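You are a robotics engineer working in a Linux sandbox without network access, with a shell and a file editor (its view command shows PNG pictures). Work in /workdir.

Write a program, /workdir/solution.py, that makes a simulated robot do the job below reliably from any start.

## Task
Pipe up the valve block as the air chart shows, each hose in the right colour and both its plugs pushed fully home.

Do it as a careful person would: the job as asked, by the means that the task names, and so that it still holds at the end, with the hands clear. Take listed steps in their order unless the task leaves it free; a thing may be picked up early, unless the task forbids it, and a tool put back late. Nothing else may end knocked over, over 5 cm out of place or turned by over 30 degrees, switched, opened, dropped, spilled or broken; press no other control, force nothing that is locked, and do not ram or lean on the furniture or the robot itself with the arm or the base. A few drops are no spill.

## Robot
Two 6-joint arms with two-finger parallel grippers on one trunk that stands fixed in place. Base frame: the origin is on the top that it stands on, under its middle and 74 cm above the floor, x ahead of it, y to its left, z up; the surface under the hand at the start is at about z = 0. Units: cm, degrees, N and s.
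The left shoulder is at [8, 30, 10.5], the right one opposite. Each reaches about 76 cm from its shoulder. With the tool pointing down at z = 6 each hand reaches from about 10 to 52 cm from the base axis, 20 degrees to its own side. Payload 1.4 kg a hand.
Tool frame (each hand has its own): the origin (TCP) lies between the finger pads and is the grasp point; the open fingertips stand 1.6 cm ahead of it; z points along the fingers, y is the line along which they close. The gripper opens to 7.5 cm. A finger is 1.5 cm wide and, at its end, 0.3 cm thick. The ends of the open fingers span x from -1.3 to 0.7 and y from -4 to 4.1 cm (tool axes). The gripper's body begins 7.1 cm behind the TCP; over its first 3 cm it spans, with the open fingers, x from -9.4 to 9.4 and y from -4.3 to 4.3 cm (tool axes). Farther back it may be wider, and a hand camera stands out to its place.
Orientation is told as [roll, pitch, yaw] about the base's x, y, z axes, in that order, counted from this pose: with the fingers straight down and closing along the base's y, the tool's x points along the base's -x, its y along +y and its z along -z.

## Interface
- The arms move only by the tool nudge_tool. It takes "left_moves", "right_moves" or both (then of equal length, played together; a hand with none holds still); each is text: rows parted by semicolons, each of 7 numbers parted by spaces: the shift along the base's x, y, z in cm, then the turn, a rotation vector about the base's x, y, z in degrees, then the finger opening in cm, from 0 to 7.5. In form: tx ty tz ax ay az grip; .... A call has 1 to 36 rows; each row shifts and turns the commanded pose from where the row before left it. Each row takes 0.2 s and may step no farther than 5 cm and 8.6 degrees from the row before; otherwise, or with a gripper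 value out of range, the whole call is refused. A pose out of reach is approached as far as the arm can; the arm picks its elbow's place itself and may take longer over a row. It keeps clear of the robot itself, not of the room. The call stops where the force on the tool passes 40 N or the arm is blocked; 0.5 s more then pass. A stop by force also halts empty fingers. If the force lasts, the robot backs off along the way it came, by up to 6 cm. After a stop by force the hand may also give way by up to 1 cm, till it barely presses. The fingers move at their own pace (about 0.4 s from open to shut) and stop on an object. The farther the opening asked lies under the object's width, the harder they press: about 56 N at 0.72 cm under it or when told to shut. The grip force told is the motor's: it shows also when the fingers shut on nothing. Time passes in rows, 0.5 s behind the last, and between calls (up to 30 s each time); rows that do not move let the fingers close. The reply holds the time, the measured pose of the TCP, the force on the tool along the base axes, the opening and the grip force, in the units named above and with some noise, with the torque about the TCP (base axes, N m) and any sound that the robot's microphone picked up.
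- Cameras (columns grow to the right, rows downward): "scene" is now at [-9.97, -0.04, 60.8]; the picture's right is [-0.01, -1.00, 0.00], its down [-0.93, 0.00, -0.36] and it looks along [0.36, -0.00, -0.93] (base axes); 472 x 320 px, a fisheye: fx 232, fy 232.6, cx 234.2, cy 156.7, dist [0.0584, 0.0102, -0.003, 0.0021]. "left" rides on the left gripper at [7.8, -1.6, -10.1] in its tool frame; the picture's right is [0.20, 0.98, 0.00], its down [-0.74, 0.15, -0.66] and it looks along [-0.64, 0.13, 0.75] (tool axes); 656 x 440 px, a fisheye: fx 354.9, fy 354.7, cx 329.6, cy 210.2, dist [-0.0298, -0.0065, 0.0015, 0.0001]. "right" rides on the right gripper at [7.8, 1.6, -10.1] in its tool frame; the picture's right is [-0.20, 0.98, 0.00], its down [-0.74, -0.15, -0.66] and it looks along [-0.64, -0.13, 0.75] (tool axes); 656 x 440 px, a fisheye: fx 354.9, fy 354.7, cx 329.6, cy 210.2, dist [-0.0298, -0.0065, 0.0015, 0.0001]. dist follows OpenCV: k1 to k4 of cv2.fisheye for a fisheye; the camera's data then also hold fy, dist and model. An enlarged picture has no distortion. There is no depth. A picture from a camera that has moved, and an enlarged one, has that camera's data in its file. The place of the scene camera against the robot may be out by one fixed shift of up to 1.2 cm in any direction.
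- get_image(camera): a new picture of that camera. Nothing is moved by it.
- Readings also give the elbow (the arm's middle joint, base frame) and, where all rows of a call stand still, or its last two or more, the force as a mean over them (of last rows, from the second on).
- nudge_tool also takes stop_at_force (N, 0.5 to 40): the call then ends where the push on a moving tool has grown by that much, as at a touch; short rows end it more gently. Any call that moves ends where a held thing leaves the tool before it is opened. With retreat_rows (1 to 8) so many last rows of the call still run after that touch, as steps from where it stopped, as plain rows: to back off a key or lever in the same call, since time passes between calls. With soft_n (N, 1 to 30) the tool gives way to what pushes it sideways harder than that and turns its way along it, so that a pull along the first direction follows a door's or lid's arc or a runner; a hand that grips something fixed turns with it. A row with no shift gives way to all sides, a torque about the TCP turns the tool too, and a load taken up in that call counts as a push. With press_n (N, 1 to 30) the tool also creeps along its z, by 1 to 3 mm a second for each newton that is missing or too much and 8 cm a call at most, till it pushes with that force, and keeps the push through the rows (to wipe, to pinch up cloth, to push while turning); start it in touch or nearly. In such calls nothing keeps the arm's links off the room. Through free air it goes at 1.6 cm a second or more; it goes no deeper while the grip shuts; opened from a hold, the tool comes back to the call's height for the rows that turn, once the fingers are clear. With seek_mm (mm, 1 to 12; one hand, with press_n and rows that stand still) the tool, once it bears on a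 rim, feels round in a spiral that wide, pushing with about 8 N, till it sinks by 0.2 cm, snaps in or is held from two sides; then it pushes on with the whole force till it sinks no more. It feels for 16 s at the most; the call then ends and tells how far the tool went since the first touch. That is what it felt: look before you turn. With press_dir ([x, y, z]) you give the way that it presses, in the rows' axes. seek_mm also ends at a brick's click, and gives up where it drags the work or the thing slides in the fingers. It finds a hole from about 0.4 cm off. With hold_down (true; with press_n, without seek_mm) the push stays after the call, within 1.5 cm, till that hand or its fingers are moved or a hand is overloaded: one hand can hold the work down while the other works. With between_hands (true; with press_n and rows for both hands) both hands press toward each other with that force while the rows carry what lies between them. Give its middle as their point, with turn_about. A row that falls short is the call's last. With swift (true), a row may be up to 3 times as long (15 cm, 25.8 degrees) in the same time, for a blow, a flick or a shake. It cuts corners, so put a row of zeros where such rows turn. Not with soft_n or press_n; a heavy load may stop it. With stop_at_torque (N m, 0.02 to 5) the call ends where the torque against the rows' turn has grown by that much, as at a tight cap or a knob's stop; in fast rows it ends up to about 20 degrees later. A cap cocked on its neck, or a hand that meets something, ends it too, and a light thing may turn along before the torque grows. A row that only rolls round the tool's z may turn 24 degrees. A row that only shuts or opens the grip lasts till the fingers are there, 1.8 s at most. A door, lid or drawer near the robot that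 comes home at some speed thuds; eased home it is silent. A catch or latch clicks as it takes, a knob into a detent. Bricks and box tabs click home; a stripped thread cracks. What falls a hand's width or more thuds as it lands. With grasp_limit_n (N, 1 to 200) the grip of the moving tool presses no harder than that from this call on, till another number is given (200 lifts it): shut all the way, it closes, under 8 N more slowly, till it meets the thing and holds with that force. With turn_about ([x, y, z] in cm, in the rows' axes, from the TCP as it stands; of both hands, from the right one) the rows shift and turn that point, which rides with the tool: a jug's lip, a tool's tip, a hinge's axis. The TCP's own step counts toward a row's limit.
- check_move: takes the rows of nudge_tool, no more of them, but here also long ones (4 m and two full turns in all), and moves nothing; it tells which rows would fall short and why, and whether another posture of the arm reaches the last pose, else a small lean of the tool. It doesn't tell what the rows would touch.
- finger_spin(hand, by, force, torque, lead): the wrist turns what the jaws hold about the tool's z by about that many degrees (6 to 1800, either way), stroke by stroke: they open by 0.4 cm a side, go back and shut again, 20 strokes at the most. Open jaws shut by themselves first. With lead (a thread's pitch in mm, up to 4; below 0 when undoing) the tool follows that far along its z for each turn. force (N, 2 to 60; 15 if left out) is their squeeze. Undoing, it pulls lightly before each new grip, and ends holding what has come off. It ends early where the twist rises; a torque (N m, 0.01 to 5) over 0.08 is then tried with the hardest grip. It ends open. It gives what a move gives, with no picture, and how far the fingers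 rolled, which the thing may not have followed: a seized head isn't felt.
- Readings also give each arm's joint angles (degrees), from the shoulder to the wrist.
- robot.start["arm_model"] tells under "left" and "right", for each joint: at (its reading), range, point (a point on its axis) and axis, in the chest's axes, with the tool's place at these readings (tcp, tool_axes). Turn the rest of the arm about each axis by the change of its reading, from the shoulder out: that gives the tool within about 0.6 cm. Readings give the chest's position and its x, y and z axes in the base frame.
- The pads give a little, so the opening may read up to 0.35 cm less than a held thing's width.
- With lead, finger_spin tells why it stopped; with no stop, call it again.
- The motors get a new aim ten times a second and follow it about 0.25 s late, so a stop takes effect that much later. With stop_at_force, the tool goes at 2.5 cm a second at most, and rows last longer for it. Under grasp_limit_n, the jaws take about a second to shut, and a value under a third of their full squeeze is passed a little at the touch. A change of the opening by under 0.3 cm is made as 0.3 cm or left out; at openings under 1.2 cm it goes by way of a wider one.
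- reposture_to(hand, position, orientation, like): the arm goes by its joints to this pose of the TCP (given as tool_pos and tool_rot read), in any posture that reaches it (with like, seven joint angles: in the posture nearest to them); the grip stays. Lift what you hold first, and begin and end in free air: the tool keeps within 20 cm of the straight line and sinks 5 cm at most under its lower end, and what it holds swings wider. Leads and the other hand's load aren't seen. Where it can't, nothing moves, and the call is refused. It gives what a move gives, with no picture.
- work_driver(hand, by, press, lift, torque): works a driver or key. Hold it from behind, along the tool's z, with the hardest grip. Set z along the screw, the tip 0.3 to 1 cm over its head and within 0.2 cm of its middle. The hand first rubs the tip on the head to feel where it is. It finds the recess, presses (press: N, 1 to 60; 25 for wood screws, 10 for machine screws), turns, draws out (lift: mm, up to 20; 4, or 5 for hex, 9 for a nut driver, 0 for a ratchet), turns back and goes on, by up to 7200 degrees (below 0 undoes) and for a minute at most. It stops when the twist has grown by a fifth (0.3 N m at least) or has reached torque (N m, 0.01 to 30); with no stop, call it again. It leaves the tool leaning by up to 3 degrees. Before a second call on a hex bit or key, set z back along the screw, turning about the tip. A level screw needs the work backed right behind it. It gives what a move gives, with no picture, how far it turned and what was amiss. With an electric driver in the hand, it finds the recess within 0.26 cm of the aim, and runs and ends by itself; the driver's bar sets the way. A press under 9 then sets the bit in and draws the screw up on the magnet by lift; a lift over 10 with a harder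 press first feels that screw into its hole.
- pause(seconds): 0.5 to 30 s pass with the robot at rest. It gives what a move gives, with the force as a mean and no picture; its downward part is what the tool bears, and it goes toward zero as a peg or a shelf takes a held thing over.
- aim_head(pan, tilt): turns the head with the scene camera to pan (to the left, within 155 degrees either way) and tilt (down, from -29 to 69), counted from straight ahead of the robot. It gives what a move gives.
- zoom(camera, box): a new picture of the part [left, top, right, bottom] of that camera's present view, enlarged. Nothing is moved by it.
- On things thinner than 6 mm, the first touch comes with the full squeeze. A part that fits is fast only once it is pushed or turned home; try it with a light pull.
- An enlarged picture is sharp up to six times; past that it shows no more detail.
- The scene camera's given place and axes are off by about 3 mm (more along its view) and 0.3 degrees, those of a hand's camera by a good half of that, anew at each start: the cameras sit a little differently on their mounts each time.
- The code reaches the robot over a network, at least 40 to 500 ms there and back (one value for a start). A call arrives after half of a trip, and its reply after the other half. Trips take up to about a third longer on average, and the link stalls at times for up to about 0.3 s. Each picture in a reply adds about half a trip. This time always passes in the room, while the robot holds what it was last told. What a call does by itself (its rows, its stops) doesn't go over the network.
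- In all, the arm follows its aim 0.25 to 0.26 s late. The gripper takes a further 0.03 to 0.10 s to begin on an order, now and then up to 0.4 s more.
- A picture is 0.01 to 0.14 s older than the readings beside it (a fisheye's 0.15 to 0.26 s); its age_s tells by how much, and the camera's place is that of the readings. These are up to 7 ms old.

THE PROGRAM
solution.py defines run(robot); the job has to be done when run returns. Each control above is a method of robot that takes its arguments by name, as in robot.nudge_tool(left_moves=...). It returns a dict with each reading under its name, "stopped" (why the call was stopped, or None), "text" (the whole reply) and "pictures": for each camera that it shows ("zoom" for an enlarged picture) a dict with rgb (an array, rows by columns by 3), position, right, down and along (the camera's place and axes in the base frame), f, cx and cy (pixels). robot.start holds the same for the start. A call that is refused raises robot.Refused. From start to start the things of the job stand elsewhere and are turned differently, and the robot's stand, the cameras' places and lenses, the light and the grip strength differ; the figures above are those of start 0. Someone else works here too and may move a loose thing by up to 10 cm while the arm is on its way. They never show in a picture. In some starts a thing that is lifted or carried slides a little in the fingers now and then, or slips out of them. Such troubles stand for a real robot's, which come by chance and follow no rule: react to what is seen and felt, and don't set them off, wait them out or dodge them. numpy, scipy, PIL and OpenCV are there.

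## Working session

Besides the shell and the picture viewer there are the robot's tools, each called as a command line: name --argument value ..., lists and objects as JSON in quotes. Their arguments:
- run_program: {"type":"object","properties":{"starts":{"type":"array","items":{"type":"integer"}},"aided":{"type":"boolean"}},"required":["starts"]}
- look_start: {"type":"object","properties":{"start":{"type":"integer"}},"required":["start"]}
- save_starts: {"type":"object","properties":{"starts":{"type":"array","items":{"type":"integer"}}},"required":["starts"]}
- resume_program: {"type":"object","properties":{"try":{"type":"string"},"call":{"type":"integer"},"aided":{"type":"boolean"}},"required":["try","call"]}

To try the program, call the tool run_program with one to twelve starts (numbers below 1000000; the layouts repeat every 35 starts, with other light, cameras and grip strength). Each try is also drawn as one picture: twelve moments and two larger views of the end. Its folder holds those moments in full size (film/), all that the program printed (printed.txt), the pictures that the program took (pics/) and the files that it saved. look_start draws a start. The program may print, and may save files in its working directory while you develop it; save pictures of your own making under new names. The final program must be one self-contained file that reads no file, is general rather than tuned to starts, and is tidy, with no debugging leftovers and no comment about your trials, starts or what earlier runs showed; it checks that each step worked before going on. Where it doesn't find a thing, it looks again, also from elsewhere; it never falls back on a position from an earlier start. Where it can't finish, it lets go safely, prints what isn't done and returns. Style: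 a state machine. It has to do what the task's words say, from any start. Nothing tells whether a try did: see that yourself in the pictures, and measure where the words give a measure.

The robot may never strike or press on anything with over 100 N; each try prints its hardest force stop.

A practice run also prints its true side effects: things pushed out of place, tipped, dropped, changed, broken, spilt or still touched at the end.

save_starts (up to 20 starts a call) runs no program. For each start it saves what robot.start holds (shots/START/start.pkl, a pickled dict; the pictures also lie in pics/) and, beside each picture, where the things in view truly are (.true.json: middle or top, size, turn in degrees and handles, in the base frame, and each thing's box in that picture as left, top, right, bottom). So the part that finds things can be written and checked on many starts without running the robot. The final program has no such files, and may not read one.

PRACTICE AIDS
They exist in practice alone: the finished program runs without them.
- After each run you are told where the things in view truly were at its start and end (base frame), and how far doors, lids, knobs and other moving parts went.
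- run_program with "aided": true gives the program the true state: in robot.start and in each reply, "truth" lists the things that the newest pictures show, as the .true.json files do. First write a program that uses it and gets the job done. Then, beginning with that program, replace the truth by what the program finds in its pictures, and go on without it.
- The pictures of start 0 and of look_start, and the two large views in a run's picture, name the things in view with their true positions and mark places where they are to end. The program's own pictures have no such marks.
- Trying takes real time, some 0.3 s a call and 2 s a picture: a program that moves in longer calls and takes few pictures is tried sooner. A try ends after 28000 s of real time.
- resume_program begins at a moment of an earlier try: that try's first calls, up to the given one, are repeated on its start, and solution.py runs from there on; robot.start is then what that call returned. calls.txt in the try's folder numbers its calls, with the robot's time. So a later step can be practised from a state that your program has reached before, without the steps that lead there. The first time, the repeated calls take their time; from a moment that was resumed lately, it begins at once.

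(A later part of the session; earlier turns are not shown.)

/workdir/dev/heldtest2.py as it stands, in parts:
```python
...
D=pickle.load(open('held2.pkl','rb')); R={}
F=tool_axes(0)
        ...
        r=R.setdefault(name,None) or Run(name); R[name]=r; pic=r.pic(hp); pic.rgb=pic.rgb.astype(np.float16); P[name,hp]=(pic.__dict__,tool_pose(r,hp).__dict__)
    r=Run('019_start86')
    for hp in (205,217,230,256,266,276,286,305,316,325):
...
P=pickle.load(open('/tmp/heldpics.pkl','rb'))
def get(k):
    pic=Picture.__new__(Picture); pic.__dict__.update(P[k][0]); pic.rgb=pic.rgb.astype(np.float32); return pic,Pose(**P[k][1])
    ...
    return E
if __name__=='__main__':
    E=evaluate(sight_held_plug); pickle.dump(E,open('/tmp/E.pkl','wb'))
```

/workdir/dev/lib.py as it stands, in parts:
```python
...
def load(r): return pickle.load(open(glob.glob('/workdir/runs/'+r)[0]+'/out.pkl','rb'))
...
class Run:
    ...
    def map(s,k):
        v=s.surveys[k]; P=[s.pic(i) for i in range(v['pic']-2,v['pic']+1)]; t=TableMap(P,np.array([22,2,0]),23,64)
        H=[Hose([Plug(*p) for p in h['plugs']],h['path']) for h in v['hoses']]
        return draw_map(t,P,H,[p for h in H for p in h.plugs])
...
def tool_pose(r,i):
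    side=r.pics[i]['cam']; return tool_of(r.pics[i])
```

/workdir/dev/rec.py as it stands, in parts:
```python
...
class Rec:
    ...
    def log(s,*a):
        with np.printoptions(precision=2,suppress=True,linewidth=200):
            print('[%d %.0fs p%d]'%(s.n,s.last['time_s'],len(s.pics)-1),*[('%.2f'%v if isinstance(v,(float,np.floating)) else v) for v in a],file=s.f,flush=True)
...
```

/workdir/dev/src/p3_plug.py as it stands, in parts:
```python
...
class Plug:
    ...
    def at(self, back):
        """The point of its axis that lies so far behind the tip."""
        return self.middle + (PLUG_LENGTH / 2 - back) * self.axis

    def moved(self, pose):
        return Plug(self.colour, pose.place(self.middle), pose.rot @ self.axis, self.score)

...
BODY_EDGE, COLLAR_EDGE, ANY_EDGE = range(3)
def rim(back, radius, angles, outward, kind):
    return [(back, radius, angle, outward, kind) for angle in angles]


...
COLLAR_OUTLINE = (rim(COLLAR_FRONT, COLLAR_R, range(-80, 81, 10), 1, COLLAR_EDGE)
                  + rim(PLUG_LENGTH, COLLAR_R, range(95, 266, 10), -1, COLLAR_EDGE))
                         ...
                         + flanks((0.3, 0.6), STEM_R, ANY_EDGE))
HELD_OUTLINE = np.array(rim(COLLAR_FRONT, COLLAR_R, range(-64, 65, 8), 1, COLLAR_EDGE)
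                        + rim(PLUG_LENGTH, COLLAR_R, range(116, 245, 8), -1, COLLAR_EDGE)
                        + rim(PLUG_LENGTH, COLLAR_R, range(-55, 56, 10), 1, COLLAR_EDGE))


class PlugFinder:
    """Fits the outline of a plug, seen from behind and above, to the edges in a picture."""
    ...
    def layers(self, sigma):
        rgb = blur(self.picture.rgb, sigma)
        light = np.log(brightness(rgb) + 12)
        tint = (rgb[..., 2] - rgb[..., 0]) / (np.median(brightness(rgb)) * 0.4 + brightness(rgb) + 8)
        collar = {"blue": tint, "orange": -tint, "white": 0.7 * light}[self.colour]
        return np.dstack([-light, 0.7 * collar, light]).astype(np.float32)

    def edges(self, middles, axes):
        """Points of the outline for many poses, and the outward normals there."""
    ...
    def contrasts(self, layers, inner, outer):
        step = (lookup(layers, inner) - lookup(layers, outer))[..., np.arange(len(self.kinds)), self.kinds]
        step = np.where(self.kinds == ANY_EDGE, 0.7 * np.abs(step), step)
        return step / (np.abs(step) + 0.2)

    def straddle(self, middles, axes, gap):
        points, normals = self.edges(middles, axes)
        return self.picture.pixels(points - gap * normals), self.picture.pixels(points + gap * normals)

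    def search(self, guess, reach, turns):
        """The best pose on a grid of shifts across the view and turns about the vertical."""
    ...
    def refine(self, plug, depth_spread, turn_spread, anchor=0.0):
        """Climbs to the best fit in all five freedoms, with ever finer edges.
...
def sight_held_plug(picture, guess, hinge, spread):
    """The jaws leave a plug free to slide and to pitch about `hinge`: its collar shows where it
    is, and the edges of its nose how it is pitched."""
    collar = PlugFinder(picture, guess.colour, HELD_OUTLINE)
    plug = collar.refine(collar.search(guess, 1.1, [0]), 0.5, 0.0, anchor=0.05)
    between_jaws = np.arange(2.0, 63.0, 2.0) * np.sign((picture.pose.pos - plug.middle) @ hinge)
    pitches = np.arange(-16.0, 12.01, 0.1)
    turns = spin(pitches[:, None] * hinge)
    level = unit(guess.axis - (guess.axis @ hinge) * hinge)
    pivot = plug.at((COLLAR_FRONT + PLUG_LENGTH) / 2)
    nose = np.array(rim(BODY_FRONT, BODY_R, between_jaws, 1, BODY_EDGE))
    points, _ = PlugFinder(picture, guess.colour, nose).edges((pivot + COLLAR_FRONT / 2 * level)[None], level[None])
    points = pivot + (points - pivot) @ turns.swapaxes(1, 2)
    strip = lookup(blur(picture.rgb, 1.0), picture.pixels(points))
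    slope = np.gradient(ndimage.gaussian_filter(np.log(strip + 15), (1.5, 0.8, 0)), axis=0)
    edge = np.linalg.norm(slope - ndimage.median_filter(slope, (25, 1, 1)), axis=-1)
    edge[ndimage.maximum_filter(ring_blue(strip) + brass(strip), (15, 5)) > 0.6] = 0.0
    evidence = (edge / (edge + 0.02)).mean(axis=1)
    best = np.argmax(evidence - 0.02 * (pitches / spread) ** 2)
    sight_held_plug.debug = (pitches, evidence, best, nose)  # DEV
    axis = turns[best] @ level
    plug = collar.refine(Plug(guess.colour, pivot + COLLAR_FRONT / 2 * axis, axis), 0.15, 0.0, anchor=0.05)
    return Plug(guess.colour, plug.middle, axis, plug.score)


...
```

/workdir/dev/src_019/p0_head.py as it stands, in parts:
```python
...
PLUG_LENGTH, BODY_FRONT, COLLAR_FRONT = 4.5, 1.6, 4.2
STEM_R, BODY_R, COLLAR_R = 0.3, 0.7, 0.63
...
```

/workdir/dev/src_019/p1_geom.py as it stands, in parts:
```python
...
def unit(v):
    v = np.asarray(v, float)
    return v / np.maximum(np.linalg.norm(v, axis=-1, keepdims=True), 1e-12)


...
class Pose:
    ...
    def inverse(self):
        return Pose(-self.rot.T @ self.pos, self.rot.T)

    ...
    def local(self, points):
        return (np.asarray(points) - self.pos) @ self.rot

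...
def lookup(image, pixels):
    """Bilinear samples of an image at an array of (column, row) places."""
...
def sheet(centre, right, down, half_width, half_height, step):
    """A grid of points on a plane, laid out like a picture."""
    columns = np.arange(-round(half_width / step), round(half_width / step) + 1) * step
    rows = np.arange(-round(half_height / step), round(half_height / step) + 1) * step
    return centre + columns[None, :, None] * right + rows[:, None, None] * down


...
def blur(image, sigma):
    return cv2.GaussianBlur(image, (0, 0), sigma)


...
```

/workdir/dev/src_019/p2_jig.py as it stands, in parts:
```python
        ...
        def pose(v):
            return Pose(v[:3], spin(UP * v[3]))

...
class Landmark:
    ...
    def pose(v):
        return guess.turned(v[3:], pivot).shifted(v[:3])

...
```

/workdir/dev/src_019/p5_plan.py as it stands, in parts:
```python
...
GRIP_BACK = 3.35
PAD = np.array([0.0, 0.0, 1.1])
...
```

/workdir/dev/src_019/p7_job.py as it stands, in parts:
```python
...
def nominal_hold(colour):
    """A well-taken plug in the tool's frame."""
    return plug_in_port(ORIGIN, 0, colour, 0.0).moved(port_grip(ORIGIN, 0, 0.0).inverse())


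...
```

View /workdir/pics/m.png

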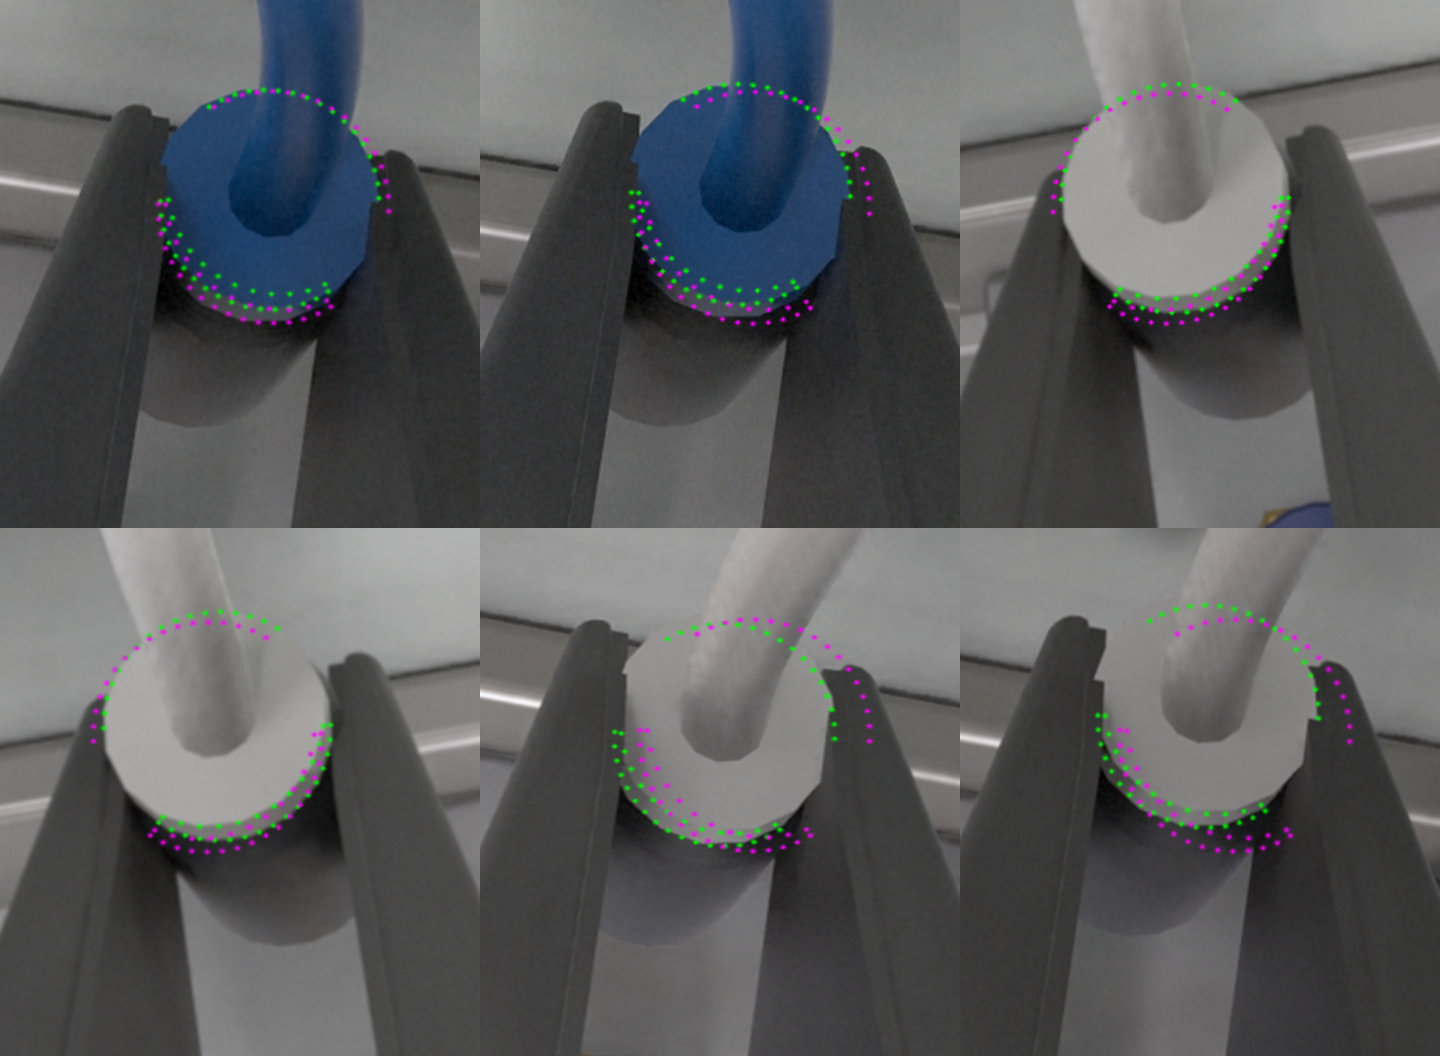

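```bash
cd /workdir/dev; cat > h6.py <<'EOF'
from heldtest2 import *
BAD={('019_start86',hp):('white',0.05) for hp in (205,217,230,256,266,276,286,305,316,325)}
for name,hps in (('019_start46',(279,292)),('017_start46',(308,319))):
    r=Run(name)
    for hp in hps:
        pic=r.pic(hp); P[name,hp]=(pic.__dict__,tool_pose(r,hp).__dict__); BAD[name,hp]=('blue',-0.05)
DEP=np.arange(-1.0,1.21,0.05)
A=np.arange(0,360,8.0)
OUT=np.array(rim(COLLAR_FRONT,COLLAR_R,range(-80,81,8),1,COLLAR_EDGE)+rim(PLUG_LENGTH,COLLAR_R,range(96,265,8),-1,COLLAR_EDGE)+rim(PLUG_LENGTH,COLLAR_R,range(-56,57,8),1,COLLAR_EDGE))
part=np.r_[np.zeros(21),np.ones(22),2*np.ones(15)]
sat=lambda s,k=0.2:s/(np.abs(s)+k)
def prof(k):
    colour=BAD[k][0] if k in BAD else D[k][0]
    pic,tool=get(k); g=nominal_hold(colour).moved(tool); f=PlugFinder(pic,colour,OUT)
    p=f.refine(f.search(g,1.1,[0]),0.2,0.0,anchor=1.0)
    ray=unit(p.at(4.4)-pic.pose.pos); side=unit(np.cross(p.axis,ray)); up=np.cross(ray,side)
    scale=pic.focal[0]/np.linalg.norm(p.middle-pic.pose.pos); sg=max(0.4*0.025*scale,1.0); layers=f.layers(sg); logs=np.log(blur(pic.rgb,sg)+12)
    al=(p.moved(tool.inverse()).at(GRIP_BACK)-PAD)@nominal_hold(colour).axis
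    sh=sheet(np.zeros(3),side,up,0.1,0.1,0.0125).reshape(-1,3); out=[]; mids=[]
    pts,_=f.edges(p.middle[None],p.axis[None]); keep=np.abs((pts[0]-p.middle)@tool.rot[:,1])<0.56
    for d in DEP:
        m=p.middle+(d-al)*ray/(ray@p.axis)+sh
        i,o=f.straddle(m,np.broadcast_to(p.axis,m.shape),0.025)
        st=lookup(layers,i)-lookup(layers,o); mag=np.linalg.norm(lookup(logs,i)-lookup(logs,o),axis=-1)/1.7
        c0=f.contrasts(layers,i,o)
        c1=np.where(part==0,sat(np.maximum(st[...,1],0.7*st[...,2])),np.where(part==2,sat(np.maximum(st[...,1],0.7*np.abs(st[...,2]))),c0))
        c2=sat(mag); c3=sat(mag,0.08)
        S=[c.mean(axis=1) for c in(c0,c1,c2,c3)]+[c[:,keep].mean(axis=1) for c in(c0,c1,c2,c3)]
        out.append([s.max() for s in S]); mids.append([F@(tool.local(m[s.argmax()]-(GRIP_BACK-2.25)*p.axis)-PAD) for s in S])
    return k,(colour,np.array(out),np.array(mids),BAD[k][1] if k in BAD else (F@(Plug('w',*D[k][1:3]).at(GRIP_BACK)-PAD))[0],k in BAD)
if __name__=='__main__':
    import multiprocessing as mp
    cv2.setNumThreads(1)
    with mp.Pool(2) as pool: R=dict(pool.map(prof,list(D)+list(BAD),8))
    pickle.dump(R,open('/tmp/prof.pkl','wb'))
EOF
time python h6.py; cat > h7.py <<'EOF'
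import pickle,numpy as np
np.set_printoptions(precision=2,suppress=True,linewidth=200)
R=pickle.load(open('/tmp/prof.pkl','rb')); DEP=np.arange(-1.0,1.21,0.05)
for v in range(8):
    for pen in (0,0.05,0.15):
        line='v%d pen %.2f '%(v,pen)
        for c in('blue','orange','white'):
            e=np.array([DEP[np.argmax(r[1][:,v]-pen*(DEP+0.1)**2)]-r[3] for r in R.values() if r[0]==c and not r[4]])
            line+=' | %s %.2f±%.2f [%.2f %.2f]'%(c[0],e.mean(),e.std(),e.min(),e.max())
        print(line,np.array([DEP[np.argmax(r[1][:,v]-pen*(DEP+0.1)**2)]-r[3] for r in R.values() if r[4]]).round(1))
EOF
python h7.py
```

```text
v0 pen 0.00  | b -0.09±0.06 [-0.23 0.15] | o -0.11±0.05 [-0.23 0.08] | w -0.05±0.07 [-0.22 0.13] [0.1 0.4 0.7 0.5 0.4 0.6 0.8 0.3 0.2 0.3 0.2 0.2 0.2 0.2]
v0 pen 0.05  | b -0.08±0.06 [-0.23 0.15] | o -0.09±0.06 [-0.22 0.08] | w -0.06±0.07 [-0.22 0.08] [ 0.1  0.2  0.5  0.2  0.3 -0.1 -0.1  0.2  0.1  0.2  0.2  0.2  0.2  0.2]
v0 pen 0.15  | b -0.07±0.07 [-0.28 0.15] | o -0.07±0.07 [-0.27 0.08] | w -0.06±0.08 [-0.22 0.12] [ 0.   0.2 -0.2 -0.1 -0.2 -0.1 -0.1 -0.1  0.1 -0.1  0.1  0.2  0.1  0.1]
v1 pen 0.00  | b -0.04±0.07 [-0.18 0.20] | o -0.04±0.05 [-0.18 0.13] | w -0.04±0.07 [-0.22 0.13] [0.1 0.5 0.7 0.5 0.4 0.6 0.8 0.8 0.2 0.8 0.1 0.3 0.3 0.3]
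v1 pen 0.05  | b -0.04±0.06 [-0.18 0.20] | o -0.04±0.05 [-0.16 0.08] | w -0.05±0.07 [-0.22 0.08] [ 0.   0.3  0.5  0.2  0.3 -0.1  0.6  0.   0.1  0.2  0.1  0.2  0.2  0.2]
v1 pen 0.15  | b -0.04±0.07 [-0.34 0.20] | o -0.04±0.06 [-0.17 0.12] | w -0.06±0.08 [-0.22 0.12] [ 0.   0.2 -0.2 -0.1 -0.2 -0.1 -0.1 -0.1  0.1 -0.1  0.1  0.2  0.1  0.2]
v2 pen 0.00  | b -0.04±0.12 [-1.09 0.17] | o -0.04±0.06 [-0.16 0.13] | w -0.04±0.07 [-0.17 0.13] [0.1 0.2 0.6 0.2 0.1 0.6 0.5 0.1 0.2 0.1 0.3 0.3 0.3 0.3]
v2 pen 0.05  | b -0.04±0.07 [-0.41 0.15] | o -0.03±0.05 [-0.16 0.10] | w -0.05±0.07 [-0.22 0.12] [ 0.1  0.2  0.   0.1  0.1 -0.   0.1  0.1  0.2  0.1  0.1  0.2  0.3  0.3]
v2 pen 0.15  | b -0.03±0.07 [-0.31 0.15] | o -0.03±0.06 [-0.17 0.12] | w -0.06±0.08 [-0.22 0.12] [ 0.  -0.1 -0.   0.   0.1 -0.1 -0.1  0.1 -0.   0.1  0.1  0.1  0.2  0.1]
v3 pen 0.00  | b -0.05±0.13 [-1.09 0.22] | o -0.03±0.07 [-0.23 0.14] | w -0.04±0.07 [-0.17 0.13] [0.  0.2 0.6 0.1 0.2 0.2 0.8 0.1 0.6 0.2 0.3 0.3 0.3 0.4]
v3 pen 0.05  | b -0.04±0.10 [-0.69 0.20] | o -0.03±0.07 [-0.22 0.14] | w -0.05±0.07 [-0.22 0.12] [0.  0.2 0.1 0.  0.1 0.2 0.5 0.1 0.1 0.1 0.2 0.3 0.3 0.4]
v3 pen 0.15  | b -0.04±0.09 [-0.35 0.15] | o -0.02±0.08 [-0.22 0.17] | w -0.07±0.08 [-0.24 0.12] [ 0.   0.2 -0.   0.   0.1 -0.  -0.1  0.1  0.   0.1  0.   0.2  0.2  0.1]
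v4 pen 0.00  | b -0.07±0.11 [-0.23 1.01] | o -0.13±0.06 [-0.29 0.01] | w -0.05±0.11 [-0.72 0.14] [ 0.1  0.2  0.4  0.3  0.3  0.4  0.1  0.5  0.3 -0.4  0.1  0.1  0.1  0.1]
v4 pen 0.05  | b -0.07±0.06 [-0.20 0.10] | o -0.10±0.05 [-0.22 0.01] | w -0.05±0.08 [-0.22 0.14] [ 0.   0.2 -0.1 -0.1  0.2  0.2 -0.1  0.   0.1 -0.4  0.1  0.1  0.1  0.1]
v4 pen 0.15  | b -0.06±0.07 [-0.30 0.12] | o -0.07±0.06 [-0.27 0.09] | w -0.07±0.08 [-0.22 0.12] [-0.   0.1 -0.1 -0.1 -0.   0.  -0.1 -0.1  0.  -0.2  0.1  0.1  0.1  0.1]
v5 pen 0.00  | b -0.01±0.11 [-0.21 1.01] | o -0.04±0.06 [-0.19 0.11] | w -0.04±0.11 [-0.72 0.14] [ 0.1  0.2  0.4  0.3  0.3  0.4  0.1  0.6  0.3 -0.4  0.2  0.2  0.2  0.2]
v5 pen 0.05  | b -0.02±0.06 [-0.15 0.19] | o -0.04±0.05 [-0.16 0.11] | w -0.05±0.07 [-0.17 0.14] [ 0.   0.2 -0.3 -0.1  0.2  0.2 -0.1  0.1  0.1 -0.4  0.1  0.1  0.2  0.2]
v5 pen 0.15  | b -0.02±0.07 [-0.30 0.17] | o -0.03±0.06 [-0.17 0.12] | w -0.07±0.08 [-0.22 0.12] [-0.   0.1 -0.1 -0.1 -0.   0.  -0.1 -0.1  0.  -0.2  0.1  0.1  0.1  0.1]
v6 pen 0.00  | b -0.03±0.09 [-0.51 0.46] | o -0.03±0.06 [-0.18 0.16] | w -0.04±0.06 [-0.17 0.13] [ 0.1  0.2  0.  -0.   0.3  0.  -0.1  0.   0.1  0.1  0.   0.2  0.2  0.1]
v6 pen 0.05  | b -0.03±0.07 [-0.46 0.15] | o -0.02±0.06 [-0.18 0.12] | w -0.06±0.06 [-0.17 0.08] [ 0.   0.2 -0.  -0.   0.1  0.  -0.1 -0.   0.1  0.   0.   0.2  0.2  0.1]
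v6 pen 0.15  | b -0.03±0.08 [-0.35 0.18] | o -0.02±0.07 [-0.22 0.17] | w -0.07±0.08 [-0.22 0.12] [-0.  -0.  -0.  -0.   0.  -0.  -0.1 -0.  -0.  -0.   0.   0.1  0.1  0. ]
v7 pen 0.00  | b -0.02±0.11 [-0.32 0.46] | o -0.03±0.09 [-0.28 0.16] | w -0.04±0.07 [-0.17 0.13] [ 0.   0.2 -0.  -0.   0.1 -0.   0.   0.1  0.1  0.1  0.2  0.3  0.1  0.1]
v7 pen 0.05  | b -0.04±0.09 [-0.39 0.20] | o -0.02±0.08 [-0.27 0.13] | w -0.06±0.07 [-0.22 0.10] [-0.   0.2 -0.  -0.   0.1 -0.  -0.   0.   0.   0.1  0.   0.1  0.1  0.1]
v7 pen 0.15  | b -0.03±0.10 [-0.40 0.20] | o -0.02±0.09 [-0.27 0.18] | w -0.08±0.08 [-0.22 0.11] [-0.   0.1 -0.1 -0.   0.  -0.1 -0.1  0.  -0.  -0.   0.   0.1  0.1  0.1]
real	1m31.282s
user	2m50.715s
sys	0m5.807s
```

```bash
cd /workdir/dev; python - <<'EOF'
p='src/p3_plug.py'; s=open(p).read()
s=s.replace('''HELD_OUTLINE = np.array(rim(COLLAR_FRONT, COLLAR_R, range(-64, 65, 8), 1, COLLAR_EDGE)
                        + rim(PLUG_LENGTH, COLLAR_R, range(116, 245, 8), -1, COLLAR_EDGE)
                        + rim(PLUG_LENGTH, COLLAR_R, range(-55, 56, 10), 1, COLLAR_EDGE))
''','''HELD_OUTLINE = np.array(COLLAR_OUTLINE + rim(PLUG_LENGTH, COLLAR_R, range(-56, 57, 8), 1, COLLAR_EDGE))
''')
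s=s.replace("collar.refine(collar.search(guess, 1.1, [0]), 0.5, 0.0, anchor=0.05)","collar.refine(collar.search(guess, 1.1, [0]), PAR[0], 0.0, anchor=PAR[1])")
s=s.replace("pivot + COLLAR_FRONT / 2 * axis, axis), 0.15, 0.0, anchor=0.05)","pivot + COLLAR_FRONT / 2 * axis, axis), PAR[2], 0.0, anchor=PAR[3])")
open(p,'w').write(s)
EOF
cat > h8.py <<'EOF'
from h6 import *
import lib
def one(a):
    k,par=a; lib.PAR=par
    colour=BAD[k][0] if k in BAD else D[k][0]; pic,tool=get(k)
    h=sight_held_plug(pic,nominal_hold(colour).moved(tool),tool.rot[:,1],5.0).moved(tool.inverse())
    if k in BAD: return (F@(h.at(GRIP_BACK)-PAD))-[BAD[k][1],0,0]
    return F@(h.at(0)-Plug('w',*D[k][1:3]).at(0))
if __name__=='__main__':
    import multiprocessing as mp
    cv2.setNumThreads(1)
    al={k:(F@(Plug('w',*D[k][1:3]).at(GRIP_BACK)-PAD))[0] for k in D}
    K=[k for i,k in enumerate(D) if i%3==0 or abs(al[k]+0.05)>0.3]; S=[i for i,k in enumerate(K) if al[k]>0.3]
    with mp.Pool(2) as pool:
        for par in eval(sys.argv[1]):
            E=np.array(pool.map(one,[(k,par) for k in K],4)); B=np.array(pool.map(one,[(k,par) for k in BAD]))
            print(par,len(K),'mean',E.mean(0),'std',E.std(0),'min',E.min(0),'max',E.max(0),'\n   slipped',E[S,0],'\n   bad',B[:,0],flush=True)
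EOF
time python h8.py "[(0.5,0,0.15,0),(0.3,0.15,0.15,0.15),(0.3,0.3,0.15,0.3),(0.3,0.2,0.1,1.0),(0.2,0.5,0.2,0.15),(0.2,1.0,0.3,0.15),(0.2,1.0,0.3,0.25)]"
```

```text
(0.5, 0, 0.15, 0) 130 mean [-0.11  0.03  0.05] std [0.07 0.05 0.04] min [-0.28 -0.1  -0.06] max [0.23 0.14 0.16] 
   slipped [-0.11 -0.05 -0.19 -0.21 -0.03] 
   bad [0.61 0.42 0.75 0.6  0.46 0.76 0.72 0.69 0.59 0.73 0.31 0.18 0.28 0.18]
(0.3, 0.15, 0.15, 0.15) 130 mean [-0.11  0.03  0.06] std [0.07 0.05 0.04] min [-0.24 -0.09 -0.05] max [0.24 0.15 0.16] 
   slipped [-0.17 -0.08 -0.21 -0.23 -0.11] 
   bad [0.12 0.26 0.36 0.3  0.28 0.22 0.54 0.27 0.27 0.35 0.26 0.22 0.23 0.22]
(0.3, 0.3, 0.15, 0.3) 130 mean [-0.09  0.03  0.05] std [0.07 0.05 0.03] min [-0.25 -0.09 -0.05] max [0.25 0.15 0.16] 
   slipped [-0.23 -0.11 -0.22 -0.25 -0.19] 
   bad [ 0.06  0.14  0.07  0.14  0.23  0.11  0.14  0.23  0.06 -0.02  0.25  0.21  0.23  0.19]
(0.3, 0.2, 0.1, 1.0) 130 mean [-0.08  0.03  0.05] std [0.08 0.05 0.04] min [-0.25 -0.08 -0.04] max [0.25 0.15 0.16] 
   slipped [-0.25 -0.11 -0.23 -0.24 -0.24] 
   bad [0.05 0.2  0.07 0.19 0.2  0.06 0.27 0.21 0.02 0.15 0.21 0.15 0.17 0.17]
(0.2, 0.5, 0.2, 0.15) 130 mean [-0.09  0.03  0.06] std [0.07 0.05 0.04] min [-0.25 -0.09 -0.06] max [0.26 0.15 0.17] 
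   slipped [-0.21 -0.11 -0.22 -0.25 -0.15] 
   bad [0.07 0.08 0.29 0.19 0.17 0.1  0.12 0.22 0.13 0.03 0.28 0.16 0.2  0.23]
(0.2, 1.0, 0.3, 0.15) 130 mean [-0.08  0.03  0.06] std [0.07 0.05 0.03] min [-0.24 -0.08 -0.06] max [0.25 0.15 0.16] 
   slipped [-0.22 -0.11 -0.23 -0.24 -0.19] 
   bad [ 0.06  0.06  0.26  0.2   0.17  0.09 -0.01  0.24  0.08 -0.07  0.26  0.15  0.19  0.19]
(0.2, 1.0, 0.3, 0.25) 130 mean [-0.07  0.03  0.05] std [0.08 0.05 0.03] min [-0.26 -0.09 -0.05] max [0.25 0.16 0.16] 
   slipped [-0.26 -0.12 -0.24 -0.24 -0.24] 
   bad [ 0.05  0.03  0.09  0.1   0.09  0.07 -0.02  0.18  0.03 -0.09  0.23  0.18  0.16  0.22]
real	3m32.632s
user	6m36.518s
sys	0m14.227s
```

```bash
cd /workdir/dev; ls; wc -l src/*; cat build.sh
```

```text
a1.py
a2.py
a3.py
a4.py
base.py
build.sh
cam.py
depths.py
drift.py
e1.py
e2.py
e3.py
e4.py
e5.py
e6.py
e7.py
e8.py
e9.py
grips.py
h1.py
h2.py
h3.py
h4.py
h5.py
h6.py
h7.py
h8.py
held.pkl
held2.pkl
heldrows.pkl
heldrows2.pkl
heldset.py
heldset2.py
heldtest.py
heldtest2.py
lib.py
m1.py
m2.py
m3.py
mont.py
o1.py
o2.py
o3.py
o4.py
o5.py
o6.pkl
o6.py
offrows.pkl
offs.py
probe15.py
rec.py
replay.py
s1.py
s10.py
s11.py
s12.py
s13.py
s14.py
s2.py
s3.py
s4.py
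s5.py
s6.py
s7.py
s8.py
s9.py
seq.sh
shiftrows.npy
src
src_014
src_016
src_018
src_019
sumlog.py
t1.py
t10.py
t11.py
t12.py
t13.py
t14.py
t15.py
t16.py
t17.py
t18.py
t19.py
t2.py
t20.py
t21.py
t22.py
t23.py
t24.py
t25.py
t26.py
t27.py
t28.py
t29.py
t3.py
t4.py
t5.py
t6.py
t7.py
t8.py
t9.py
t_ik.py
tidy.py
tied.pkl
v.py
   50 src/p0_head.py
  257 src/p1_geom.py
  234 src/p2_jig.py
  178 src/p3_plug.py
  258 src/p4_table.py
  355 src/p5_plan.py
  144 src/p6_rig.py
  436 src/p7_job.py
 1912 total
#!/bin/bash
# build.sh dev | clean
cd /workdir
if [ "$1" = clean ]; then cat dev/src/p*.py | grep -v '# DEV$' | cat -s > /tmp/s.py; python dev/tidy.py /tmp/s.py > solution.py
else cat dev/src/p*.py dev/rec.py "${@:2}" > solution.py; fi
python -m py_compile solution.py && wc -l solution.py
```

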